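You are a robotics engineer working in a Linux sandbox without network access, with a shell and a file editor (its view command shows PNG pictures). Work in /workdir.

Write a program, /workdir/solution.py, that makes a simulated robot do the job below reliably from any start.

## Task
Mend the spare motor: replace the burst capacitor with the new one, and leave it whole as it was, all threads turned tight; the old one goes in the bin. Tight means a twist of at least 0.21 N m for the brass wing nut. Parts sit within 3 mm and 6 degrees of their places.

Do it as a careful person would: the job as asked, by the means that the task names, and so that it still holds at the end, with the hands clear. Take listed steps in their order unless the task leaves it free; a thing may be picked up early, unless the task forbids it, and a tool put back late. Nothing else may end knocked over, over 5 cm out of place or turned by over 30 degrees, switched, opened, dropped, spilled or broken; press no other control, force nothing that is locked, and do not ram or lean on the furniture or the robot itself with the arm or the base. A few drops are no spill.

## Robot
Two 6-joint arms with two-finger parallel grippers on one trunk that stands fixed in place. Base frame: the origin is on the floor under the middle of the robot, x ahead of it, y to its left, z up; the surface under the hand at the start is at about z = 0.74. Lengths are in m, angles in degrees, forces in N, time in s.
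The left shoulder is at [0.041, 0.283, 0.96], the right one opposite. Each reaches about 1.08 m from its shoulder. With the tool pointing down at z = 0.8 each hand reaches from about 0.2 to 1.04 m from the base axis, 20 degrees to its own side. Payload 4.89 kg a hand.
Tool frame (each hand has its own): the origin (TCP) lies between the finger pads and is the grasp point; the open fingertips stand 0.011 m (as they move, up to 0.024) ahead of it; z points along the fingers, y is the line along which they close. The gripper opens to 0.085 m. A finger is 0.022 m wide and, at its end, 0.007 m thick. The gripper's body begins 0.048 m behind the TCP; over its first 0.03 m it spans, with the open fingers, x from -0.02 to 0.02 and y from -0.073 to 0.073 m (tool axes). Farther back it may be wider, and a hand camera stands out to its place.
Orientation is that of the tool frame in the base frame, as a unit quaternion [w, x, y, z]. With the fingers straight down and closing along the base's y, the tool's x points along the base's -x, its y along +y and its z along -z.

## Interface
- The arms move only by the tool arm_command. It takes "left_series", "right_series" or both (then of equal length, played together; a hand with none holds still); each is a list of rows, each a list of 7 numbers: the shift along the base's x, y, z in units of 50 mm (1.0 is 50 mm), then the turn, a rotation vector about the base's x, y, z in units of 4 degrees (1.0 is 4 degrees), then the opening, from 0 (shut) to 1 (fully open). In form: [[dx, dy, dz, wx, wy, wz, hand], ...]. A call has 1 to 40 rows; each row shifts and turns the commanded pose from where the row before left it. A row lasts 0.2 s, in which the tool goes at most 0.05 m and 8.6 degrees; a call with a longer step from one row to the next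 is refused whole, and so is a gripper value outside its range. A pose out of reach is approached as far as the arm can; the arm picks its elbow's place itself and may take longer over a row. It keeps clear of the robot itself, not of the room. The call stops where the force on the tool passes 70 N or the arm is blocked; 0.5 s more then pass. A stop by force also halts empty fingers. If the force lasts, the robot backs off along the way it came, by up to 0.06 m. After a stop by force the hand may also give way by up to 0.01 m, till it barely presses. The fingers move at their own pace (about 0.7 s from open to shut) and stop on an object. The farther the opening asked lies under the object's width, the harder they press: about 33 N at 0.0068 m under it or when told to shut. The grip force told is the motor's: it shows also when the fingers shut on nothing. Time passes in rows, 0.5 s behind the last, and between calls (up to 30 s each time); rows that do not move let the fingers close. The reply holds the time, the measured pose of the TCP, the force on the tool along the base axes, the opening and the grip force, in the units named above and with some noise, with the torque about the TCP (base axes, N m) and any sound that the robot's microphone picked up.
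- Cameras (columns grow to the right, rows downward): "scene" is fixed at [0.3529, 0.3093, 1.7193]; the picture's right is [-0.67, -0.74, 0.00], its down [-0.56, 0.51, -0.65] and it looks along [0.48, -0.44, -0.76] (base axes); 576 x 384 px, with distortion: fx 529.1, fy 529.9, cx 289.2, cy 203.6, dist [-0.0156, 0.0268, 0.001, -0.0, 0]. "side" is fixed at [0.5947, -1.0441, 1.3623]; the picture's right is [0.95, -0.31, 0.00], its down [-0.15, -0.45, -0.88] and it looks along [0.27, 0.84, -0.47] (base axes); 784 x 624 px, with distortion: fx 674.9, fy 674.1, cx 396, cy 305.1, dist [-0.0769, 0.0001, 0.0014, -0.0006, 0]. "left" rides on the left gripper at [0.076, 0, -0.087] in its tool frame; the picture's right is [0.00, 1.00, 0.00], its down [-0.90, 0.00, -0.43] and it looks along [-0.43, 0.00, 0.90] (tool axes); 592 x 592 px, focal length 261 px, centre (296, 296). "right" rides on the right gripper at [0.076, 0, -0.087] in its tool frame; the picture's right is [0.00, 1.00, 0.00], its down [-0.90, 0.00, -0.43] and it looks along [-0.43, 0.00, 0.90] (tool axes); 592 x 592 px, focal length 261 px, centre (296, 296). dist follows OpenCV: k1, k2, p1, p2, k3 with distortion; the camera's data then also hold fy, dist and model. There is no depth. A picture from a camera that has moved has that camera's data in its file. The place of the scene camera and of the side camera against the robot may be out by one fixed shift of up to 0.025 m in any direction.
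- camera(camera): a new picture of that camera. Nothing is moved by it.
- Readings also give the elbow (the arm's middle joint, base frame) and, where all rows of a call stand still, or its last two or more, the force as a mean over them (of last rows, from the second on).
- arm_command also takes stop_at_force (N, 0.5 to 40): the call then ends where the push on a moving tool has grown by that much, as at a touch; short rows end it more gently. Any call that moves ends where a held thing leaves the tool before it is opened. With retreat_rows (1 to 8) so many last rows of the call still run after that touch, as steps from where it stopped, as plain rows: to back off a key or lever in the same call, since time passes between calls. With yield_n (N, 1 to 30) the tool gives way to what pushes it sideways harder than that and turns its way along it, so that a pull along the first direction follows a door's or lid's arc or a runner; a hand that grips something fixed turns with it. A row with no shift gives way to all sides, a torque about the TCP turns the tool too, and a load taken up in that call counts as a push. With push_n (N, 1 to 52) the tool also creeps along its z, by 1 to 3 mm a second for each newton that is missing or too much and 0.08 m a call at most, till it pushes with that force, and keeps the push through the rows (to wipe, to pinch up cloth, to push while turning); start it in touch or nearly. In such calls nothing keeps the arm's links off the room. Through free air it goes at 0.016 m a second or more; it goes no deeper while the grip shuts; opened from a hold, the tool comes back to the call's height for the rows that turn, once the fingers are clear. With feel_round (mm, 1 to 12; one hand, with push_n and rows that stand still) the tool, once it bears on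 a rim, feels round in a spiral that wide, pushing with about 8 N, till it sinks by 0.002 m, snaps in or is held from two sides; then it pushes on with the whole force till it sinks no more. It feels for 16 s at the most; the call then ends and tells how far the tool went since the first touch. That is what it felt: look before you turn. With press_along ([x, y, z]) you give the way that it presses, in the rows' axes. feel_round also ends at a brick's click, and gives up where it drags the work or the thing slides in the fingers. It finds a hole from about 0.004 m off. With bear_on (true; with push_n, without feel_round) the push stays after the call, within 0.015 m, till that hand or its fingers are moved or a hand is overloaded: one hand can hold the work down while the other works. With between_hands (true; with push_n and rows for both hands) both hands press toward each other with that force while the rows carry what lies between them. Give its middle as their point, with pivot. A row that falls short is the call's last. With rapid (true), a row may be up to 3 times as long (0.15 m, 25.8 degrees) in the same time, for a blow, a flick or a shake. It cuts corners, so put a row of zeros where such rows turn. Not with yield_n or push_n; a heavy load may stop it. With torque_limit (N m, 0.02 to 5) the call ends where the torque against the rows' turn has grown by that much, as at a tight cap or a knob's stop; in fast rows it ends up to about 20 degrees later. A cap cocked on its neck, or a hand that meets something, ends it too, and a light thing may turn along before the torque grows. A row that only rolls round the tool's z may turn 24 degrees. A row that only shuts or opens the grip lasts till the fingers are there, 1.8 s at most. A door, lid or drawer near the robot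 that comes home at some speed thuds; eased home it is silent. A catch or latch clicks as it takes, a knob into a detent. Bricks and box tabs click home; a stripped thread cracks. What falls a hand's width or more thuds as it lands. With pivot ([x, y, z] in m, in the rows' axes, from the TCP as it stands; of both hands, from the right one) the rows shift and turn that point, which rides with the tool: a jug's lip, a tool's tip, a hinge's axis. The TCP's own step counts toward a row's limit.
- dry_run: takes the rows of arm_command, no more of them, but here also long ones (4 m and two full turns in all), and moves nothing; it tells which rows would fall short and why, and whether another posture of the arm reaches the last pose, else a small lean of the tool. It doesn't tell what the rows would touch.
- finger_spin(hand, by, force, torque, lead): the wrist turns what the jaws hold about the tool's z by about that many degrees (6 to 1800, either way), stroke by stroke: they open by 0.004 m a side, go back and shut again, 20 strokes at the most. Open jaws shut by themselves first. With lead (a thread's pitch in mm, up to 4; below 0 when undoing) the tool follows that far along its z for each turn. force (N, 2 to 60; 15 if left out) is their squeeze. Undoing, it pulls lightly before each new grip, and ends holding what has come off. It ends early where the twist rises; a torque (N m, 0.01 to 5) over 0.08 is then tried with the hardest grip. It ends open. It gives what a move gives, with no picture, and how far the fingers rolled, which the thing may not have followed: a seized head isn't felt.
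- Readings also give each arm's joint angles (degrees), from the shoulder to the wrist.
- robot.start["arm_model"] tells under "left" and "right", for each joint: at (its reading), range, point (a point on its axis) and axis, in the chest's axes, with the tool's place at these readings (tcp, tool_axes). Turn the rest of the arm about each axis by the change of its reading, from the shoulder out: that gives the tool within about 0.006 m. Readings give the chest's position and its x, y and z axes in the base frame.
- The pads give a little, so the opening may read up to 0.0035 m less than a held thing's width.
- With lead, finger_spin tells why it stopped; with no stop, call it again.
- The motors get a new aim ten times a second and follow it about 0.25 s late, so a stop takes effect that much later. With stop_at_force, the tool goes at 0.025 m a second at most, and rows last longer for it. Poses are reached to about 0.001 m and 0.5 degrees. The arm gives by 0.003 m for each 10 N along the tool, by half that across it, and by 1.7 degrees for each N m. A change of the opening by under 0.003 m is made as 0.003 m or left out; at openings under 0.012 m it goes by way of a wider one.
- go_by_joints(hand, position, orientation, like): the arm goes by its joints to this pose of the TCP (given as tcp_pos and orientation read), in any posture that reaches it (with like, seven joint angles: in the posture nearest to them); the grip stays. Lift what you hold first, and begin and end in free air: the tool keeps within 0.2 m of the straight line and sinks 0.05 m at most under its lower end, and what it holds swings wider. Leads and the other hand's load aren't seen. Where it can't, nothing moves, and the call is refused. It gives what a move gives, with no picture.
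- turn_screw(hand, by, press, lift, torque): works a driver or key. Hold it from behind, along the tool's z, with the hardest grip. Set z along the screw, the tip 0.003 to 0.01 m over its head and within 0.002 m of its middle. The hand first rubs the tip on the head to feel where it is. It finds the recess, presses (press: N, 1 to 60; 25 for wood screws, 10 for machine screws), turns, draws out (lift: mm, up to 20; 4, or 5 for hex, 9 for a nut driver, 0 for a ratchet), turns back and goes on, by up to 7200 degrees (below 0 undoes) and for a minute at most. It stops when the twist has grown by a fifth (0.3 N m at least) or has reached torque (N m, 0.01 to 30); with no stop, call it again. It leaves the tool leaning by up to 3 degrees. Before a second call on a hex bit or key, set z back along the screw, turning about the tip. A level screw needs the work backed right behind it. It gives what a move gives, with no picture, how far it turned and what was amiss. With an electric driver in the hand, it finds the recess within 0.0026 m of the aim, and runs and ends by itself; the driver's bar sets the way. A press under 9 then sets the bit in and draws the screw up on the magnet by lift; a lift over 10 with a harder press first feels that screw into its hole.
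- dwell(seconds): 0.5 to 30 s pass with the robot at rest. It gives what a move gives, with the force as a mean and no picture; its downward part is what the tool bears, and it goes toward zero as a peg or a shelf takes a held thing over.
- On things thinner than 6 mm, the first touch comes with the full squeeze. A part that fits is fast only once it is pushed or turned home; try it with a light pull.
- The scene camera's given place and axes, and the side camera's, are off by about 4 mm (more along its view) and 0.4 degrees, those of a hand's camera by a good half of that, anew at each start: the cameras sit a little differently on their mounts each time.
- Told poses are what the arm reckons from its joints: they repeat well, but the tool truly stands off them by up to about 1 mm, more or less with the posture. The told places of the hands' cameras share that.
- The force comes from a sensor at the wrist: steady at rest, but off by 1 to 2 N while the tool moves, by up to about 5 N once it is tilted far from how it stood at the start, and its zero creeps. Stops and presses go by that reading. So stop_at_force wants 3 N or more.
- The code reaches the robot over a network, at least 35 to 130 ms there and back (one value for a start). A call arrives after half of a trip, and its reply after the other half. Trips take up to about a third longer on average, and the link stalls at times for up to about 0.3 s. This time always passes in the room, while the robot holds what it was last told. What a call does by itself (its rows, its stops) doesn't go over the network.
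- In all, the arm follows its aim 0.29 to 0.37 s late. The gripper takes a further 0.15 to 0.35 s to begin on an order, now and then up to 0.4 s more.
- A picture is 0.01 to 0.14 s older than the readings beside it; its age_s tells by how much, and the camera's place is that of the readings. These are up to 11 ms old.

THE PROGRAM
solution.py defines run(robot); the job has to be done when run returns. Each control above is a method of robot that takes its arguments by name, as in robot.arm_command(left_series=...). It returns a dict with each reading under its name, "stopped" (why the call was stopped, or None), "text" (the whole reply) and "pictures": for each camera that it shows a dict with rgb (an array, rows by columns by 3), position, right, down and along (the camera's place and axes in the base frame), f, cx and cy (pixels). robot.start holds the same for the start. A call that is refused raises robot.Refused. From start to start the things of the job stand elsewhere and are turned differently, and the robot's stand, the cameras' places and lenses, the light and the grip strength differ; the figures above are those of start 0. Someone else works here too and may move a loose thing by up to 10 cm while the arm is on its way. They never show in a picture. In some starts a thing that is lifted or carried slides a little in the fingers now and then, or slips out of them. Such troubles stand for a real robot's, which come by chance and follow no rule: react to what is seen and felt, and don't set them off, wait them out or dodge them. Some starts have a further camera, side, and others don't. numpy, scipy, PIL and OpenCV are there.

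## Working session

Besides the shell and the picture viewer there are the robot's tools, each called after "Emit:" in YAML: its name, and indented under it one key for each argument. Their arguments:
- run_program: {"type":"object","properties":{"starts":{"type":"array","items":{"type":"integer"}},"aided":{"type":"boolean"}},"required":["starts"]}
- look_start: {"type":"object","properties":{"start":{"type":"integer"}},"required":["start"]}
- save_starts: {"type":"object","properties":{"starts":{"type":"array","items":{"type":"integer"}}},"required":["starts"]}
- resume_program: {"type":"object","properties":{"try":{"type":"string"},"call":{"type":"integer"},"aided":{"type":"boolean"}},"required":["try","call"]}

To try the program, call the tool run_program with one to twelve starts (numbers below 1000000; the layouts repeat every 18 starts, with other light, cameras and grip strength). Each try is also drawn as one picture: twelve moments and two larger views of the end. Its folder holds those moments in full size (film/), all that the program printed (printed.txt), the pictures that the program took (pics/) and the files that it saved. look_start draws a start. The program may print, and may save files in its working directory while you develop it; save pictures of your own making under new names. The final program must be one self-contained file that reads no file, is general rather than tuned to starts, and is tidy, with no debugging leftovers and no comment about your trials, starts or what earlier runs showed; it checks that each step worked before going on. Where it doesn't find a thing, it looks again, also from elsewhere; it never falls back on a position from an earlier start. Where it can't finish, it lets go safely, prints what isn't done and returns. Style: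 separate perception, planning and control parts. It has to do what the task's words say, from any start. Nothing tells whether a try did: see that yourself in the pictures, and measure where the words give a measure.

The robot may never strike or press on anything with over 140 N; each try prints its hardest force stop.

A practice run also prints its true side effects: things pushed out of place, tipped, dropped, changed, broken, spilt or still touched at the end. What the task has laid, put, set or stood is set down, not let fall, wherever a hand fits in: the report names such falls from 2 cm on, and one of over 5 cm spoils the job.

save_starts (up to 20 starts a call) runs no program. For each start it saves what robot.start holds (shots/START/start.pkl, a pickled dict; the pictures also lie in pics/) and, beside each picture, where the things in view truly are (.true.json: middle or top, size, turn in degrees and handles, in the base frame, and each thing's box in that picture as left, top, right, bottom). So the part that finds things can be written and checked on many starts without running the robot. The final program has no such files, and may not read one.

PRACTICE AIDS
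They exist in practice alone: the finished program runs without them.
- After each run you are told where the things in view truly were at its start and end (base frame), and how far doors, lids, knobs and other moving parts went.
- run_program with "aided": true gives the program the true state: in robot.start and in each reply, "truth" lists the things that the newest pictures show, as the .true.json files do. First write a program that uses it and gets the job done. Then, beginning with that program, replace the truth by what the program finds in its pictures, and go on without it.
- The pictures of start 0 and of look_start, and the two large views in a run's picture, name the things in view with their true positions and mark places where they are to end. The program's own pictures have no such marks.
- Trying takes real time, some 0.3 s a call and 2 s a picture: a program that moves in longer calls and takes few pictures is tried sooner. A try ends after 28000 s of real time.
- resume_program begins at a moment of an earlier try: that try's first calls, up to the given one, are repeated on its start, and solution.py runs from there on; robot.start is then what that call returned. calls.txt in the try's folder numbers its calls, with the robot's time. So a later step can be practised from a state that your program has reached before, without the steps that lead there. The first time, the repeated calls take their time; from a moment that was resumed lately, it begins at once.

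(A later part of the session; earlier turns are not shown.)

```bash
cd /workdir && cat src/g_work.py
```

```text
# ======================================================================================
# Control: looking for things, taking and placing them
# ======================================================================================

class Worker:
    """Handles the things on the bench, with one hand at a time."""

    def __init__(self, robot):
        self.hands = {side: Hand(robot, side) for side in ("left", "right")}
        self.reaches = {side: hand.reach for side, hand in self.hands.items()}
        self.hand = self.hands["right"]
        self.bench = None

    # ---- getting about ----

    def use(self, side):
        """Make this the working hand, with the other one out of its way."""
        if side != self.hand.side:
            self.withdraw()
            self.hand = self.hands[side]
        return self.hand

    def use_nearest(self, point):
        return self.use(max(self.reaches, key=lambda side: self.reaches[side].spare(tool_down(point))))

    def withdraw(self):
        goal = rest_pose(self.hand.reach)
        if gap(self.hand.pose, goal)[0] > 0.02:
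            self.travel(goal)

    def travel(self, goal, opening=FULL_OPENING):
        """Take the hand, and its load if it has one, to a pose in free air; by feel if the way is tight."""
        hand = self.hand
        if gap(hand.aim, hand.pose)[0] > 1.2 * MM:
            hand.aim = hand.pose
        if self.bench is None:
            return hand.go(goal, stride=0.04)
        stops, is_wide = self.bench.route(hand.reach, hand.aim, goal, hand.width if hand.load else max(opening, hand.opening), hand.load)
        if not hand.load:
            hand.opening = opening
        guard = {} if is_wide and not hand.has_bumped else {"stop_at_force": 20}
        hand.go(*stops, stride=0.025 if hand.load else 0.04, last_stride=0.012, **guard)

    # ---- looking ----

    def calibrate(self):
        """Measure the working hand's colour cast and how its camera sits, against other backgrounds if need be."""
        hand = self.hand
        for yaw in (0, 30, -30):
            self.travel(rest_pose(hand.reach, 0) @ spin(z=yaw))
            view = hand.look()
            hand.cast, mount = hand.cast + find_cast(view), find_mount(view)
            if mount is not None:
                hand.mount = mount
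                return

    def views_of(self, point, distance, yaws, aside=12.0):
        """Pictures of a point, with the hand turned to each of these yaws."""
        hand, views = self.use_nearest(point), []
        for yaw in yaws:
            self.travel((self.bench.viewpoint if self.bench else viewpoint)(hand.reach, point, distance, yaw, aside))
            views.append(hand.look())
        return views

    def overview(self, yaw=0.0):
        """Pictures of the table around the unit, from high up."""
        spots = ((-0.04, -0.27, 0), (-0.08, -0.08, 0), (-0.08, 0.16, 0), (-0.02, 0.32, 0))
        return [view for spot in apply(self.bench.unit, spots) for view in self.views_of(spot, 0.44, [yaw], 18)]

    def sightings(self, thing):
        """A thing's pose and score from close by: where it was, near there, and where it seems to be from high up."""
        bench, rough = self.bench, thing.pose
        for yaw in (None, 0, 60, -60):
            if yaw is not None:
                rough = find(thing, self.overview(yaw), bench, place(bench.unit), (0.3, 0.55))[0]
            for _ in range(2):
                if rough is not None:
                    thing.pose = rough
                    top = apply(rough, middle_of(thing.look)) + (0, 0, 0.4 * thing.part.blocks[0].high[2])
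                    yaws = (-70 * thing.side, 0) if thing.part is TERMINAL else (60, -60)
                    views = self.views_of(top, 0.19, yaws, 0 if thing.part is NUT and thing.at_home else 12)
                    yield find(thing, views, bench, top, (0.015, 0.015))
                    rough = find(thing, views, bench, top, (0.13, 0.13))[0]

    def examine(self, thing):
        """Measure a thing's pose. Other things look a little like a stray grey part, so that has to show plainly."""
        plain = 0.42 if thing.astray and thing.part in (HOOD, CAPACITOR) else 0
        best = (thing.pose, 0.0)
        for sighting in self.sightings(thing):
            best = max(best, sighting, key=lambda result: result[1])
            if best[1] > plain:
                break
        thing.pose = best[0]
        if not best[1]:
            raise Trouble(f"the {thing.name} is not to be seen")
        self.tell_sides_apart(thing)

    def tell_sides_apart(self, thing):
        """If a loose thing has its mark on a side, look at that side to learn which way round it is."""
        mark = thing.look.mark
        if mark is None or thing.at_home:
            return
        x, y, z = thing.pose[:3, :3] @ mark.normal
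        if abs(z) < 0.4:
            yaw = wrap(np.degrees(np.arctan2(y, x)), 180)
            view, = self.views_of(apply(thing.pose, middle_of(thing.look)), 0.22, [yaw], -6)
            thing.pose = turned_to_mark(thing.look, view, thing.pose)

    def check_seated(self, thing):
        self.examine(thing)
        if not thing.is_seated:
            raise Trouble(f"the {thing.name} is not down on its seat")

    # ---- taking ----

    def take(self, thing, goals):
        """Grip a thing so that it can go to one of the goals, (cost, pose) pairs. Returns that goal."""
        plan = self.bench.choose_grasp(self.reaches, thing, goals)
        if plan is None:
            raise Trouble(f"no hand can take the {thing.name} there")
        side, grasp, goal = plan
        self.grip(thing, side, grasp)
        return goal

    def grip(self, thing, side, grasp, pinch=False):
        """Close a hand on a thing, after a last look from just above it. A pinch takes it just as it lies."""
        hand, part = self.use(side), thing.part
        where = thing.pose if pinch else gripped_pose(thing)
        self.travel(hand.reach.eased(backed_off(where @ grasp, part.hover)), part.opening)
        thing.astray = True
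        if not (thing.at_home and part in (TERMINAL, CAPACITOR)):
            seen = adjusted(thing, [hand.look()], 4 * MM, 6)
            if seen is None:
                raise Trouble(f"the {thing.name} is not where it was")
            thing.pose = seen
        where = thing.pose if pinch else gripped_pose(thing)
        self.bench.failed_grasps.append(where @ grasp)
        hand.go(hand.reach.eased(backed_off(where @ grasp, 0.02), 2 * MM))
        hand.creep(where @ grasp, 6)
        if clearance(hand_skin(part.opening), [where @ grasp], self.bench.ground) < 3 * MM:
            hand.lower(5 * MM)
        hand.set_jaws(0)
        if hand.is_empty or not (pinch or hand.holds(part)):
            hand.set_jaws(part.opening)
            raise Trouble(f"the jaws missed the {thing.name}")
        grip = inverse(hand.pose) @ where
        hand.carry(thing, shift(y=-(grip @ grasp)[1, 3]) @ grip)
        thing.astray, self.bench.failed_grasps = False, []

    def lift(self):
        """Draw the load straight up until it is free."""
        hand, thing = self.hand, self.hand.load.thing
        goal = hand.reach.eased(raised(hand.aim, self.bench.lift(thing, thing.pose)), MM)
        for _ in range(3):
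            hand.go(goal, stride=4 * MM)
            if goal[2, 3] - hand.pose[2, 3] < 3 * MM:
                return
            hand.aim = hand.pose
        raise Trouble(f"the {thing.name} does not come free")

    # ---- placing ----

    def lead_over(self, route, goal):
        """Carry a terminal along a route for its lead, to a pose of the hand; if it is held askew, with the fingers down."""
        hand = self.hand
        if tilt(hand.load.grip) > 155 and gap(hand.pose, goal)[1] < 45:
            return hand.go(*(hand.reach.eased(hand.tool_for(where)) for where in route), goal)
        yaw = lean_and_yaw(hand.pose)[1]
        hand.go(*(hand.reach.eased(tool_down(apply(where, (0, 0, 0.036)), yaw)) for where in route))
        self.travel(goal)

    def bring(self, where, height):
        """Carry the load to that height over a pose. Returns a picture taken there."""
        hand, thing = self.hand, self.hand.load.thing
        above = hand.reach.eased(raised(hand.tool_for(where), height + 8 * MM))
        if thing.part is TERMINAL:
            self.lead_over(self.bench.lead_route(thing, where), above)
        else:
            self.travel(above)
        view, grip = hand.look(), hand.load.grip
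        hand.carry(thing, held(hand.load, view))
        if has_slid(grip, hand.load) and np.isinf(self.bench.grasp_cost(hand.reach, thing, inverse(hand.load.grip), where)):
            raise Trouble(f"the {thing.name} slid in the fingers")
        hand.creep(raised(hand.tool_for(where), height))
        return view

    def let_go(self):
        thing, self.hand.load = self.hand.load.thing, None
        self.hand.set_jaws(thing.part.opening)
        self.hand.back_off()

    def set_down(self, where, by_feel=0.015):
        """Put the load there, going the last of the way down by feel."""
        thing = self.hand.load.thing
        self.bring(where, by_feel)
        if not self.hand.lower(by_feel + 0.017):
            raise Trouble(f"the {thing.name} did not come down on its place")
        self.let_go()
        thing.pose, thing.astray = raised(thing.pose, where[2, 3] - thing.pose[2, 3]), tilt(where) > 1

    def park(self, by_feel=0.015):
        """Set the load down on a free place, as nearly upright as the hand can turn it."""
        thing, grip = self.hand.load
        where = self.bench.free_place(self.hand.reach, thing, inverse(grip))[1]
        if where is None:
            raise Trouble(f"there is no free place for the {thing.name}")
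        self.set_down(where, by_feel)

    def move_aside(self, thing):
        """Take a thing as it lies, and park it; if it is hemmed in, its neighbour goes first."""
        plan, neighbour = self.bench.choose_pinch(self.reaches, thing), self.bench.neighbour(thing)
        if plan is None and neighbour:
            self.examine(neighbour)
            self.carry_off(neighbour, self.bench.choose_pinch(self.reaches, neighbour))
            self.examine(thing)
            plan = self.bench.choose_pinch(self.reaches, thing)
        self.carry_off(thing, plan)

    def carry_off(self, thing, plan):
        if plan is None:
            raise Trouble(f"no hand can get at the {thing.name}")
        self.grip(thing, *plan, pinch=True)
        self.lift()
        self.park()

    def make_ready(self, thing, goals):
        """Examine a thing, and see to it that it stands where a hand can take it to one of the goals."""
        for _ in range(5):
            self.examine(thing)
            if thing.at_home or not thing.has_fallen and self.bench.choose_grasp(self.reaches, thing, goals):
                return
            self.move_aside(thing)
        raise Trouble(f"the {thing.name} does not stay upright")

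    def insert(self, seat, force, turns=(0, 0, 0)):
        """Lower the load onto its seat, feeling for the way in; each new try is turned as given."""
        hand, thing = self.hand, self.hand.load.thing
        for turn in turns:
            self.lift()
            self.bring(seat @ spin(z=turn), thing.part.depth + 5 * MM)
            hand.lower(thing.height + 3 * MM, force)
            if not thing.has_entered:
                hand.press(8, feel=4 * MM)
                hand.lower(thing.height + 3 * MM, force)
            if thing.has_entered:
                return
        raise Trouble(f"the {thing.name} did not find its seat")

    # ---- after a trouble ----

    def recover(self):
        """Get the working hand empty and into free air, setting down what it still holds."""
        hand = self.hand
        hand.aim = hand.pose
        if not hand.load:
            return hand.back_off()
        thing = hand.load.thing
        if hand.is_empty:
            thing.pose, thing.astray, hand.load = self.bench.beneath(thing), True, None
            hand.back_off()
        elif not hand.holds(thing.part) and hand.lower(6 * MM):    # it fell, and the jaws caught its top where it stands
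            self.let_go()
            thing.pose, thing.astray = self.bench.beneath(thing), True
        elif thing.has_entered:
            self.let_go()
        else:
            self.lift()
            hand.carry(thing, held(hand.load, hand.look()))
            self.park(by_feel=0.045)

    def leave(self):
        """Take the hand clear; a load that found no place is first lowered onto what is beneath it."""
        if self.hand.load and not self.hand.is_empty:
            self.hand.lower(self.hand.pose[2, 3] - self.bench.table_z)
            self.let_go()
        else:
            self.recover()
        self.withdraw()
```

```bash
cd /workdir && cat src/f_hand.py; cat dev/hooks.py dev/stub.py dev/mk.py
```

```text
# ======================================================================================
# Control: one hand
# ======================================================================================

class Hand:
    """Moves one arm and keeps its latest readings."""

    def __init__(self, robot, side):
        self.robot, self.side = robot, side
        self.reach = Reach(robot.start, side)
        self.reading = robot.start
        self.aim = self.pose
        self.opening = FULL_OPENING
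        self.mount, self.cast = CAMERA_MOUNT, np.zeros(2)
        self.load = None
        self.heard = []
        self.has_bumped = False

    @property
    def pose(self):
        w, x, y, z = self.reading[self.side + "_orientation"]
        return pose(self.reading[self.side + "_tcp_pos"], Rotation.from_quat([x, y, z, w]).as_matrix())

    @property
    def width(self):
        return self.reading[self.side + "_width"]

    @property
    def twist(self):
        return self.reading[self.side + "_moment"][2]

    @property
    def is_empty(self):
        """Whether the jaws have shut on nothing."""
        return self.width < MM

    def holds(self, part):
        return -3 * MM < self.width - part.width < 2 * MM

    def carry(self, thing, grip):
        self.load = Load(thing, grip)
        thing.pose = self.pose @ grip

    def tool_for(self, where):
        """The hand's pose that puts its load there."""
        return where @ inverse(self.load.grip)

    def look(self):
        picture = self.robot.camera(camera=self.side)["pictures"][self.side]
        axes = np.array([picture["right"], picture["down"], picture["along"]]).T
        turn = Rotation.from_matrix(axes @ CAMERA_MOUNT[:3, :3].T).as_matrix()
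        return View(picture, pose(place(self.pose), turn), self.mount, self.width, self.cast)

    def play(self, steps, rest=0, **options):
        """Run through steps, one a row, then stand for some rows. Returns why it stopped, if it did.

        A step is a pose for the hand or an opening for the jaws.
        """
        steps = list(steps) + [None] * rest
        for start in range(0, len(steps), 40):
            stopped = self._command(steps[start:start + 40], **options)
            has_slipped = "left the tool" in (stopped or "")
            if has_slipped:
                self._command([None] * 4)
            if self.load:
                self.carry(*self.load)
                if has_slipped or self.is_empty:
                    raise Trouble(f"the {self.load.thing.name} slipped out of the fingers")
            if stopped:
                return stopped
        return None

    def _command(self, steps, **options):
        rows = [self._row(step) for step in steps]
        self.reading = self.robot.arm_command(**{self.side + "_series": rows}, **options)
        self.heard += [text[6:].strip() for text in self.reading["text"].split("\n") if text.startswith("heard:")]
        stopped = self.reading["stopped"]
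        self.has_bumped |= "passed its limit" in (stopped or "")
        if stopped or "push_n" in options:
            self.aim = self.pose
        elif gap(self.pose, self.aim)[0] > 0.03:
            self.aim, stopped = self.pose, "stopped short of its aim"
        return stopped

    def _row(self, step):
        before = self.aim
        if isinstance(step, np.ndarray):
            self.aim = step
        elif step is not None:
            self.opening = step
        turn = Rotation.from_matrix(self.aim[:3, :3] @ before[:3, :3].T).as_rotvec(degrees=True)
        way = (place(self.aim) - place(before)) / 0.05
        return [float(value) for value in (*way, *turn / 4, self.opening / FULL_OPENING)]

    def move(self, *stops, stride=0.012, last_stride=None, rest=2, **options):
        """Go through some poses, by stride a row; last_stride is for the way to the last of them."""
        poses = [self.aim]
        for stop in stops:
            poses += self.reach.between(poses[-1], stop, last_stride if last_stride and stop is stops[-1] else stride, 8)
        return self.play(poses[1:], rest, **options)

    def go(self, *stops, **options):
        """As move, where nothing should stop the hand and its load should stay as it is."""
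        width, stopped = self.width, self.move(*stops, **options)
        if stopped:
            raise Trouble(f"the {self.side} hand was {stopped}")
        if self.load and self.width < width - 3 * MM:
            raise Trouble(f"the {self.load.thing.name} slid in the fingers")

    def creep(self, target, force=8.0):
        """Go gently to a pose close to other things, and take out what is left of the way."""
        self.go(target, stride=5 * MM, stop_at_force=force)
        for _ in range(2):
            distance, angle = gap(self.pose, target)
            if distance < 0.7 * MM and angle < 0.5:
                break
            self.aim = self.pose
            self.go(target)

    def lower(self, depth, force=4.0):
        """Go straight down until something is touched; tells whether it was."""
        return bool(self.move(raised(self.aim, -depth), stride=3 * MM, rest=0, stop_at_force=force))

    def back_off(self):
        self.aim = self.pose
        self.go(backed_off(self.aim, 0.012), self.reach.eased(backed_off(self.aim, 0.04)), stop_at_force=25)

    def comes_free(self):
        """Whether the load follows a light pull; if it does not, the hand goes back."""
        level = self.pose[2, 3]
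        self.move(raised(self.aim, 3 * MM))
        if self.pose[2, 3] - level > 2 * MM:
            return True
        self.play([raised(self.aim, -3 * MM)])
        return False

    def rolled(self, angle, rate=22.5, pitch=0.0):
        """The steps of a turn about the load's axis, counter-clockwise as seen from above."""
        count = int(np.ceil(abs(angle) / rate))
        axis = shift(*place(self.load.grip)[:2])
        return [raised(self.aim @ axis @ spin(z=-done) @ inverse(axis), done * pitch / 360)
                for done in np.arange(1, count + 1) * angle / count]

    def press(self, force, feel=None):
        """Push straight down; with feel, search that far around for the way in."""
        options = {"feel_round": feel / MM} if feel else {}
        return self.play([], 3 if feel else 10, push_n=force, press_along=[0, 0, -1], **options)

    def set_jaws(self, opening):
        self.play([opening], 1)



# ---- development hooks ----
import pickle,sys,traceback,time as _time
np.set_printoptions(suppress=True,linewidth=220)
_LOG=open('log.txt','w'); _N=[0]; _JOB=[None]
def log(*a): print(*a,file=_LOG,flush=True)
def _v(p): return None if p is None else f"{np.round(place(p)*1000,1)} y{heading(p):.1f} t{tilt(p):.0f}"
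def _who():
    f=sys._getframe(2); names=[]; thing=None
    while f:
        n=f.f_code.co_name
        if n not in ('<lambda>','run','play','move','go','<module>','_command','<listcomp>','_play','f') and 'self' in f.f_locals and isinstance(f.f_locals['self'],(Worker,Hand)): names.append(n)
        t=f.f_locals.get('thing') or f.f_locals.get('nut') or f.f_locals.get('terminal') or f.f_locals.get('new')
        if thing is None and isinstance(t,Thing): thing=t
        f=f.f_back
    return names[::-1],thing
_cmd0=Hand._command
def _cmd(self,steps,**o):
    n=len(self.heard); r=_cmd0(self,steps,**o); R=self.reading; s=self.side; l,y=lean_and_yaw(self.pose)
    h=f"h={((self.pose@self.load.grip)[2,3]-self.load.thing.home[2,3])*1000:.1f}" if self.load else ''
    log(f"{R['time']:.0f} {s[0]} {'>'.join(_who()[0])} p={np.round(place(self.pose)*1000,1)} e={np.round((place(self.pose)-place(self.aim))*1000,1)} yaw={y:.1f} lean={np.round(l[:2],1)} F={R[s+'_wrist_force']} Mz={self.twist} w={self.width*1000:.1f} {h}",self.heard[n:] or '',(r or '').split('hand): ')[-1][:60])
    return r
Hand._command=_cmd
_look0=Hand.look
class _Tap:
    def __init__(s,robot): s.robot=robot
    def camera(s,**k): s.reply=s.robot.camera(**k); return s.reply
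def _look(self):
    robot=self.robot; self.robot=tap=_Tap(robot)
    try: v=_look0(self)
    finally: self.robot=robot
    v.truth=tap.reply.get('truth') or []
    names,thing=_who(); thing=self.load.thing if self.load else thing; B=_JOB[0].bench
    names=[n for n in names if n!='views_of']
    _N[0]+=1; v.name=name=f"{_N[0]:03d}_{self.side[0]}_{'-'.join(names[:1]+names[1:][-1:])}"
    cv2.imwrite('v'+name+'.png',v.rgb[:,:,::-1])
    pickle.dump(dict(f=v.focal,tool=v.tool,opening=v.opening,side=self.side,truth=v.truth,names=names,time=self.reading['time'],mount=self.mount,
        thing=thing and thing.name,guess=thing and thing.pose,grip=self.load and self.load.grip,
        known={t.name:t.pose for t in B.things} if B else None,homes={t.name:t.home for t in B.things} if B else None,astray=thing and thing.astray,unit=B and B.unit),open('v'+name+'.pkl','wb'))
    log('  LOOK',name,thing and thing.name,[(t.get('centre',t.get('top')),t.get('yaw'),t.get('tilt')) for t in v.truth if thing and tname(thing) in t['name'] and 'leaflet' not in t['name']] or '')
    return v
Hand.look=_look
_init0=Job.__init__
def _init(self,robot): _JOB[0]=self; _init0(self,robot)
Job.__init__=_init
_tinit=Trouble.__init__
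def _trouble(self,*a): log('  TROUBLE',*a); print('  trouble:',str(a[0])[:110],round(max(h.reading['time'] for h in _JOB[0].hands.values()))); _tinit(self,*a)
Trouble.__init__=_trouble
_S=[]
def _wrap(name,show):
    f=globals()[name]
    def g(*a,**k):
        t0=_time.process_time(); r=f(*a,**k); show(r,_time.process_time()-t0,*a,**k); return r
    globals()[name]=g
def _err(thing,views,r):
    p=r is not None and truth_of(thing,views,r)
    if p is None or p is False: return ''
    d=apply(r,middle_of(thing.look))-apply(p,middle_of(thing.look))
    return f"ERR {np.round(d*1000,1)} {wrap(heading(r)-heading(p),thing.look.period):.1f}"
def _scores(): s=[round(float(x),2) for x in _S]; _S.clear(); return s
_wrap('search',lambda r,t,*a,**k:_S.append(r[1]))
_wrap('find',lambda r,t,thing,views,b,c,sp:log('  find',thing.name,sp,_v(r[0]),[round(float(r[1]),2)]+sorted(_scores())[::-1][:3],f'{t:.1f}s',_err(thing,views,r[0])))
_wrap('adjusted',lambda r,t,thing,views,*a,**k:log('  adjusted',thing.name,_v(r),_scores(),f'{t:.1f}s',_err(thing,views,r)))
_wrap('held',lambda r,t,load,view:log('  held',load.thing.name,np.round((place(r)-place(load.grip))*1000,1),round(gap(r,load.grip)[1],1),_scores(),f'{t:.1f}s',_err(load.thing,[view],view.tool@r)))
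_wrap('find_unit',lambda r,t,views:log('  unit',_v(r),_scores(),f'{t:.1f}s'))
_wrap('find_mount',lambda r,t,view:log('  mount',r is not None and np.round(place(r)*1000,1)))
_wrap('find_cast',lambda r,t,view:log('  cast',np.round(r,3)))
_wrap('turned_to_key',lambda r,t,*a:log('  key',_v(r[0]),round(r[1],2)))
_attempt0=attempt
def attempt(job,action,troubles):
    try: r=_attempt0(job,action,troubles)
    except Exception: log(traceback.format_exc()); raise
    return r

# ---- state saving, resuming and practice drops ----
RESUME=None; DROPS={}; SEED=0; LAST=99; _CALLS=[0]; _STEP=[0]; _DROPPED={}; _TRY={}
class _Count:
    def __init__(s,robot): s._r=robot; s.start=robot.start; s.Refused=robot.Refused
    def __getattr__(s,n):
        f=getattr(s._r,n)
        def g(**k):
            r=f(**k); _CALLS[0]+=1; return r
        return g
_steps0=Job.steps
def _steps(self):
    first=0
    if RESUME:
        import base64,zlib
        d=pickle.loads(zlib.decompress(base64.b64decode(RESUME))); first=d['step']; _CALLS[0]=d['call']
        self.set_up(d['unit']); ft=self.bench.free_table=FreeTable.__new__(FreeTable); ft.__dict__.update(d['free'])
        if not hasattr(ft,'back'): ft.back=ft.corner@shift(0.49,0.1)
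        for t in self.bench.things: t.pose,t.home,t.astray=d['things'][t.name]
        for s,h in self.hands.items(): h.mount=d['mounts'][s]; h.cast=d.get('casts',{}).get(s,h.cast); h.opening=d['openings'][s]
        self.hand=self.hands[d['side']]
    def saving(k,text,action):
        def f():
            _TRY[k]=_TRY.get(k,-1)+1; _STEP[0]=k; n=k+20*_TRY[k]; log('STEP',k,text,'call',_CALLS[0],'state',n)
            if k>1: pickle.dump(dict(step=k,call=_CALLS[0],unit=self.bench.unit,free=self.bench.free_table.__dict__,things={t.name:(t.pose,t.home,t.astray) for t in self.bench.things},
                    mounts={s:h.mount for s,h in self.hands.items()},casts={s:h.cast for s,h in self.hands.items()},openings={s:h.opening for s,h in self.hands.items()},side=self.hand.side),open(f'state{n:02d}.pk','wb'))
            action()
        return text,f
    return [saving(k,*s) for k,s in enumerate(_steps0(self))][first:LAST+1]
Job.steps=_steps
_run0=run; _RNG=[None]; _PLAN=[None]
def run(robot):
    _RNG[0]=np.random.default_rng([SEED,int(abs(sum(robot.start['right_tcp_pos']))*1e4),int(robot.start['pictures']['left']['rgb'].sum()%99991) if 'left' in robot.start.get('pictures',{}) else 0])
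    _run0(_Count(robot))
_play0=Hand.play
def _play(self,steps,rest=0,**o):
    steps=list(steps); names=_who()[0]; k=_STEP[0]
    if self.load and not o and 'bring' in names and 'creep' not in names and 'recover' not in names and len(steps)>3 and _DROPPED.get(k,0)<DROPS.get(k,0) and self.load.thing.name in STEP_THING.get(k,self.load.thing.name) and 'move_aside' not in names:
        _DROPPED[k]=_DROPPED.get(k,0)+1; n=int((FRACS.pop(0) if FRACS else _RNG[0].random())*len(steps))
        w=self.width+0.008; n and _play0(self,steps[:n]); _play0(self,[w,None,None,None,None]); log('  DROP',self.load.thing.name,_v(self.pose@self.load.grip),f'row {n}/{len(steps)}','unit frame',np.round(apply(inverse(_JOB[0].bench.unit),place(self.pose@self.load.grip))*1000))
        print('  drop',self.load.thing.name,np.round(apply(inverse(_JOB[0].bench.unit),place(self.pose@self.load.grip))*1000))
        _play0(self,[0.0],1); return _play0(self,steps[n:],rest)
    return _play0(self,steps,rest,**o)
STEP_THING={5:'right terminal',6:'left terminal'}; FRACS=[]
Hand.play=_play
_route0=Bench.route
def _route(self,*a,**k):
    r=_route0(self,*a,**k)
    if not r[1]: log('  TIGHT route')
    return r
Bench.route=_route

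# ---- truth stubs ----
TN={NUT:'wing nut',HOOD:'hood',BIN:'scrap tray'}
def tname(thing):
    if thing.part is TERMINAL: return ('green' if thing.side<0 else 'black')+' push-on'
    return TN.get(thing.part,thing.name)
def tpose(t):
    n=t['name']
    if 'tray' in n: return upright(np.array(t['top'])-(0,0,BIN_FLOOR),t['yaw'])
    c=np.array(t['centre']); h=t['size'][2]
    if 'nut' in n: return upright(c-(0,0,h/2),t['yaw'])
    p=upright(c-(0,0,h/2),t['yaw']+90)
    return p@shift(x=0.002) if 'capacitor' in n else p
def truth_of(thing,views,near=None):
    near=thing.pose if near is None else near
    for v in views[::-1]:
        c=[tpose(t) for t in v.truth if tname(thing) in t['name'] and 'leaflet' not in t['name']]
        if c:
            p=min(c,key=lambda p:0 if near is None else gap(p,near)[0])
            if thing.part is NUT and near is not None and abs(wrap(heading(p)-heading(near)))>90: p=p@spin(z=180)
            return p
"""mk.py [RUN STEP] 'settings' : dev build with settings, optionally resuming RUN at STEP"""
import sys,pickle,zlib,base64,os
a=sys.argv[1:]; out=a[-1]+'\n'
if len(a)==3:
    raw=open(f'/workdir/runs/{a[0]}/state{int(a[1]):02d}.pk','rb').read()
    out+=f'RESUME={base64.b64encode(zlib.compress(raw))!r}\n'; print('try',a[0],'call',pickle.loads(raw)['call'])
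open('/workdir/dev/extra.py','w').write(out); os.system('/workdir/build.sh dev dev/extra.py')
```

```bash
cd /workdir && cat src/a_base.py src/c_models.py
```

```text
"""Replace the motor's start capacitor.

The job: take off two wing nuts, the hood and two push-on terminals, stand the burst
capacitor in the bin, seat the new one, and put everything back in reverse order.

Perception fits edge models of the parts to the hand cameras' pictures, planning picks
hands, grasps and free places, and control makes the guarded moves.
Lengths are in metres, angles in degrees; a pose is a 4 x 4 matrix in the base frame.
"""
import functools
import itertools
from collections import namedtuple

import cv2
import numpy as np
from scipy import ndimage
from scipy.spatial import ConvexHull
from scipy.spatial.transform import Rotation

MM = 0.001


class Trouble(Exception):
    """A step did not work out."""


# ======================================================================================
# Poses
# ======================================================================================

def pose(xyz=(0, 0, 0), rot=None):
    result = np.eye(4)
    result[:3, 3] = xyz
    if rot is not None:
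        result[:3, :3] = rot
    return result


def shift(x=0.0, y=0.0, z=0.0):
    return pose((x, y, z))


def spin(x=0.0, y=0.0, z=0.0):
    """The turn by this rotation vector."""
    return pose(rot=Rotation.from_rotvec([x, y, z], degrees=True).as_matrix())


def inverse(p):
    return pose(-p[:3, :3].T @ p[:3, 3], p[:3, :3].T)


def apply(p, points):
    return np.asarray(points, float) @ p[:3, :3].T + p[:3, 3]


def place(p):
    return p[:3, 3].copy()


def heading(p):
    """Where the pose's x axis points, seen from above."""
    return np.degrees(np.arctan2(p[1, 0] - p[0, 1], p[0, 0] + p[1, 1]))


def tilt(p):
    return np.degrees(np.arccos(np.clip(p[2, 2], -1, 1)))


def tipping_axis(p):
    """The axis, in a pose's own frame, about which it is tipped from upright."""
    axis = np.cross(p[2, :3], (0, 0, 1))
    return axis / (np.linalg.norm(axis) + 1e-12)


def upright(xyz, yaw=0.0):
    return pose(xyz) @ spin(z=yaw)


def raised(p, height):
    return shift(z=height) @ p


def wrap(angle, period=360.0):
    return (angle + period / 2) % period - period / 2


def gap(a, b):
    """Distance and angle between two poses."""
    turn = Rotation.from_matrix(a[:3, :3].T @ b[:3, :3]).magnitude()
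    return np.linalg.norm(a[:3, 3] - b[:3, 3]), np.degrees(turn)


FINGERS_DOWN = spin(y=180)


# ======================================================================================
# The parts
# ======================================================================================
# Each part's frame lies in the middle of its foot. The unit's frame lies on the table
# under the capacitor, with x toward the motor; a fitted part's x points the same way.

TABLE_HEIGHT = 0.74     # roughly; the true height is measured
BOARD_TOP, PLATE_TOP, CAPACITOR_SEAT, CUP_RIM = 0.020, 0.023, 0.024, 0.049
TERMINAL_SEAT, TAB_TOP, TAB_Y = 0.1122, 0.122, 0.012
HOOD_SEAT, NUT_SEAT, STUD_TOP, STUD_Y = 0.108, 0.151, 0.163, 0.056
BIN_FLOOR, BIN_HEIGHT = 0.004, 0.05
THREAD_PITCH = 1 * MM


class Block:
    """A box, or the upright cylinder inside it."""

    def __init__(self, low, high, is_round=False):
        self.low, self.high, self.is_round = np.minimum(low, high), np.maximum(low, high), is_round

    @classmethod
    def column(cls, radius, bottom, top, y=0.0):
        return cls((-radius, y - radius, bottom), (radius, y + radius, top), True)

    def distance(self, points):
        off, half = points - (self.low + self.high) / 2, (self.high - self.low) / 2
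        out = np.abs(off) - half
        if self.is_round:
            out = np.c_[np.hypot(off[:, 0], off[:, 1]) - half[0], out[:, 2]]
        return np.linalg.norm(np.maximum(out, 0), axis=1) + np.minimum(out.max(1), 0)


class Part:
    """A kind of part: its shape, and how the jaws take it.

    depth is how far it has to rise to come free of its seat; up to the height sunk it has found
    its way in. The point at grip_height on its axis comes grip_depth ahead of the TCP, and the
    open fingers pass over it from hover higher up. yaws and leans map the possible turns of the
    hand to how unwelcome they are. However it lies, it can be pinched at the points in pinches,
    best by that much of the pads (bite), and it settles upright from a tilt of up to steady.
    It is carried at least carry_height over the table.
    """

    def __init__(self, blocks, depth=0.0, sunk=0.0, width=0.0, opening=0.0, grip_height=0.0, grip_depth=0.0,
                 hover=0.03, yaws=None, leans=None, least_room=3 * MM, pinches=(), bite=0.0, steady=0,
                 carry_height=0.02):
        self.blocks, self.depth, self.sunk, self.width, self.opening = blocks, depth, sunk, width, opening
        self.grip_height, self.grip_depth, self.hover = grip_height, grip_depth, hover
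        self.yaws, self.leans, self.least_room = yaws, leans, least_room
        self.pinches, self.bite, self.steady, self.carry_height = pinches, bite, steady, carry_height

    def grasps(self):
        """(cost, pose of the tool in the part's frame), the plainest first."""
        options = sorted((a + b, yaw, lean) for yaw, a in self.yaws.items() for lean, b in self.leans.items())
        for cost, yaw, lean in options:
            yield cost, upright((0, 0, self.grip_height), yaw) @ spin(y=-lean) @ FINGERS_DOWN @ shift(z=-self.grip_depth)


NUT = Part([Block.column(0.0065, 0, 0.008), Block((-0.015, -0.0015, 0.003), (0.015, 0.0015, 0.018))],
           depth=STUD_TOP - NUT_SEAT, sunk=0.009, width=0.0125, opening=0.04, grip_height=0.006, grip_depth=0.020,
           yaws={0: 0, 180: 0}, leans={0: 0}, least_room=0.5 * MM,
           pinches=[(0, 0, 0.0145)], bite=0.004, steady=30)
HOOD = Part([Block((-0.032, -0.074, 0.034), (0.032, 0.074, 0.043)), Block.column(0.012, 0.043, 0.066),
             *(Block((side * 0.027, -0.074, 0), (side * 0.032, 0.074, 0.043)) for side in (-1, 1)),
             *(Block((-0.032, side * 0.069, 0), (0.032, side * 0.074, 0.043)) for side in (-1, 1))],
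            depth=STUD_TOP - HOOD_SEAT, sunk=0.006, width=0.024, opening=0.05, grip_height=0.058, grip_depth=0.014,
            yaws={0: 0, 20: 3, -20: 3, 45: 8, -45: 8, 90: 20, -90: 20, 180: 30}, leans={0: 0, 8: 4, 16: 10},
            pinches=[(0, 0, 0.059), (0, -0.0725, 0.01), (0, 0.0725, 0.01)], bite=0.008, steady=20)
TERMINAL = Part([Block((-0.005, -0.006, 0), (0.005, 0.006, 0.026))],
                depth=TAB_TOP - TERMINAL_SEAT, sunk=0.006, width=0.010, opening=0.03, grip_height=0.019, grip_depth=0.017,
                yaws={90: 0, -90: 0}, leans={0: 0, 6: 4, -6: 4, 12: 10, -12: 10, 18: 20, -18: 20},
                pinches=[(0, 0, 0.018), (0, 0, 0.023)], bite=0.004, steady=15)
CAPACITOR = Part([Block.column(0.0225, 0, 0.089), Block((-0.001, -0.015, 0.089), (0.001, 0.015, 0.098))],
                 depth=CUP_RIM - CAPACITOR_SEAT, sunk=0.007, width=0.045, opening=0.062, grip_height=0.076, grip_depth=0.008,
                 hover=0.045, yaws={yaw: abs(abs(yaw) - 90) / 10 for yaw in range(-180, 180, 15)},
                 leans={lean: abs(lean) / 2 for lean in range(-24, 25, 8)},
                 pinches=[(0, 0, 0.065)], bite=0.011, steady=10, carry_height=0.04)
BIN = Part([Block((-0.075, side * 0.061, 0), (0.075, side * 0.065, BIN_HEIGHT)) for side in (-1, 1)]
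           + [Block((side * 0.071, -0.065, 0), (side * 0.075, 0.065, BIN_HEIGHT)) for side in (-1, 1)])

TABLE = Block((-1, -1, -0.05), (1, 1, 0))
BOARD = Block((-0.05, -0.148, 0), (0.27, 0.148, BOARD_TOP))
PLATE = Block((-0.032, -0.074, 0), (0.032, 0.074, PLATE_TOP))
GROUND = [TABLE, BOARD, PLATE]
MOTOR_BLOCKS = [
    Block((0.07, -0.045, 0), (0.11, 0.045, 0.135)),             # terminal box
    Block((0.105, -0.17, 0), (0.29, 0.14, 0.19)),               # motor
    Block.column(0.027, 0, CUP_RIM),
    *(Block.column(0.008, 0, NUT_SEAT - 0.003, y) for y in (-STUD_Y, STUD_Y)),
    *(Block.column(0.003, 0, STUD_TOP, y) for y in (-STUD_Y, STUD_Y)),
]
TERMINAL_ROOM = Block((-0.04, -0.165, 0.06), (0.07, 0.165, 0.1))     # where the hand parks the terminals


def lead_block(side):
    """The room that a loose terminal's lead takes up."""
    return Block((0.045, side * 0.04, 0), (0.1, side * 0.13, 0.11))


class Thing:
    """One part on the bench. home is its seat on the unit; side is -1 on the right and 1 on the left.

    It is astray from when it has slipped or been missed until it is gripped again.
    """

    def __init__(self, name, part, look, home=None, side=0):
        self.name, self.part, self.look, self.side = name, part, look, side
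        self.home = self.pose = home
        self.astray = False

    @property
    def height(self):
        """How far it is above its seat."""
        return self.pose[2, 3] - self.home[2, 3]

    @property
    def at_home(self):
        """Whether it is on its seat, all the way down or not."""
        if self.home is None or self.pose is None or self.has_fallen:
            return False
        return np.hypot(*(self.pose - self.home)[:2, 3]) < 5 * MM and -0.02 < self.height < self.part.depth

    @property
    def has_fallen(self):
        return tilt(self.pose) > 65

    @property
    def has_entered(self):
        return self.at_home and self.height <= self.part.sunk

    @property
    def is_seated(self):
        return self.at_home and self.height <= 4 * MM


Load = namedtuple("Load", "thing grip")    # grip: the thing's pose in the tool's frame


# ======================================================================================
# Perception: what the parts look like
# ======================================================================================

PAD_LINES = [((-10.7, 42.6, -20), (-10.7, 42.6, 7)), ((-7, 42.6, 10.7), (7, 42.6, 10.7)),
             ((10.7, 44.2, -25), (10.7, 44.2, 7)), ((10.7, 49.6, -25), (10.7, 49.6, 7)),
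             ((10.7, 44, 8), (10.7, 49, 8)), ((10.7, 45, -26.25), (10.7, 49.5, -26.25))]
OPEN_PADS = Shape([], [np.array(ends) * (1, side, 1) for ends in PAD_LINES for side in (-1, 1)], step=0.8)

WING = [(4, 2), (11, 4.4), (14.5, 14.8), (12.8, 17.4), (11.5, 17.6), (8.5, 16.5), (4.7, 7)]
NUT_SHAPE = Shape(
    solids=[lathe((6.5, 0), (6.5, 7.7), sides=24)]
    + [[(side * x, y, z) for x, z in WING for y in (-1.5, 1.5)] for side in (-1, 1)],
    marks=loop(circle(3.2, 7.7, sides=16)),
    core=[*circle(4.8, 6, sides=8), *((side * x, 0, z) for side in (-1, 1) for x, z in ((8, 6), (10, 10), (12, 14)))],
    step=1)
HOOD_SHAPE = Shape(
    solids=[corners((-31.8, -73.8, 34), (32, 73.8, 42)), corners((-32, -73.8, 0), (-29, 73.8, 41.8)),
            *(corners((-31.8, side * 71, 0), (31.8, side * 74, 41.8)) for side in (-1, 1)),
            lathe((8.4, 42), (8.4, 50)), lathe((11.8, 50), (11.8, 63.5), (9, 66.3))],
    marks=loop(circle(3.6, 42, y=-56, sides=12)) + loop(circle(3.6, 42, y=56, sides=12))
    + loop([(-32, -35.6, 7.7), (-32, 35.6, 7.7), (-32, 35.6, 28.8), (-32, -35.6, 28.8)]),
    core=list(itertools.product((-26, 26), (-68, -42, 42, 68), (8, 39))), step=2)
TERMINAL_SHAPE = Shape(
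    solids=[bevelled((-5.2, -6, 0), (5.2, 6, 26), 1.3), lathe((2.6, 5), (2.6, 10), x=6, sides=12)[:, ::-1]],
    core=[*itertools.product((-3.3, 3.3), (-4, 4), (2.5, 9, 16, 23)), (8, 0, 6), (12, 0, 6)], step=1)
CAPACITOR_SHAPE = Shape(
    solids=[lathe((21, 0), (22.5, 2), (22.5, 86), (19.6, 88)), corners((-26.1, -2.8, 3.3), (-22, 2.8, 26.6)),
            corners((-0.4, 9, 88), (0.4, 15, 96.5)), corners((-0.4, -15, 88), (0.4, -9, 96.5))],
    marks=loop(circle(17.2, 88, sides=64)), core=lathe((17, 8), (17, 45), (17, 84), sides=6))
BIN_SHAPE = Shape(
    solids=[[(a * (x + dx), b * (y + dy), z) for x, y, z in ((71, 61, 0), (75, 65, 50))
             for dx, dy in ((0, -9), (-2.6, -2.6), (-9, 0)) for a in (-1, 1) for b in (-1, 1)]],
    core=list(itertools.product((-64, -30, 30, 64), (-54, 0, 54), (10, 46))), step=4)


# Colours are functions of log(red / green), log(blue / green) and log(green), positive where they apply.

BROWN = (0.14, -0.15)


def brass(red, blue, level):
    glare = level + blue - 5.42
    return np.maximum(np.minimum(-blue - 0.33, 0.55 - red), glare)


def green(red, blue, level):
    return -red - 0.12


def black(red, blue, level):
    return np.maximum(0.24 - (red - blue), (4.0 - level) / 4)


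def grey(red, blue, level):
    return np.minimum(0.19 - (red - blue), 0.12 + red + blue)


def grey_or_rust(red, blue, level):
    return np.maximum(black(red, blue, level), -blue - 0.25)


def yellow(red, blue, level):
    return -blue - 0.55


def hood_paint(red, blue, level):
    return np.maximum(np.minimum(0.05 - red, -0.03 - red - blue), yellow(red, blue, level))


def bin_paint(red, blue, level):
    return red - 0.47


def shows_label(view, hood):
    label = grid((0, 0.03, 0.006), 0.006) + (-0.032, 0, 0.018)
    return view.likeness(view.project(apply(hood, label)), yellow).mean() > 0.5


def shows_lid(view, capacitor):
    """The lid is much darker than its rim, while the foot is even."""
    lid, rim = (sample(view.level, view.project(apply(capacitor, lathe(*((radius, 0.088) for radius in radii)))))
                for radii in ((0.005, 0.011), (0.0185, 0.02)))
    return np.median(lid) < np.median(rim) - 0.4


# A mark tells one side of a part from the opposite one; flip swaps the two.
Mark = namedtuple("Mark", "shows normal flip")
HOOD_LABEL = Mark(shows_label, (-1, 0, 0), spin(z=180))
CAPACITOR_LID = Mark(shows_lid, (0, 0, 1), shift(z=0.088) @ spin(x=180))

# period is the turn after which a part looks the same, and turn and step tell how finely to search
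# for it. falls are the ways in which it can lie when it has fallen over, give or take sway.
Look = namedtuple("Look", "shape colour period turn step falls sway mark", defaults=[(), 0, None])
NUT_LOOK = Look(NUT_SHAPE, brass, 180, 6, MM,
                [spin(x=90) @ spin(z=roll) for roll in range(-20, 21, 10)] + [spin(x=116), spin(x=179)])
HOOD_LOOK = Look(HOOD_SHAPE, hood_paint, 360, 4, 2.5 * MM,
                 [spin(y=angle) for angle in (-133, -90, 90, 133)] + [spin(x=angle) for angle in (-163, -90, 90, 163)], 10, HOOD_LABEL)
GREEN_TERMINAL_LOOK = Look(TERMINAL_SHAPE, green, 360, 20, 1.2 * MM, sway=10)
BLACK_TERMINAL_LOOK = GREEN_TERMINAL_LOOK._replace(colour=black)
NEW_CAPACITOR_LOOK = Look(CAPACITOR_SHAPE, grey, 360, 30, 1.5 * MM, [spin(y=90)], 10, CAPACITOR_LID)
OLD_CAPACITOR_LOOK = NEW_CAPACITOR_LOOK._replace(colour=grey_or_rust)
BIN_LOOK = Look(BIN_SHAPE, bin_paint, 180, 5, 3 * MM)
```

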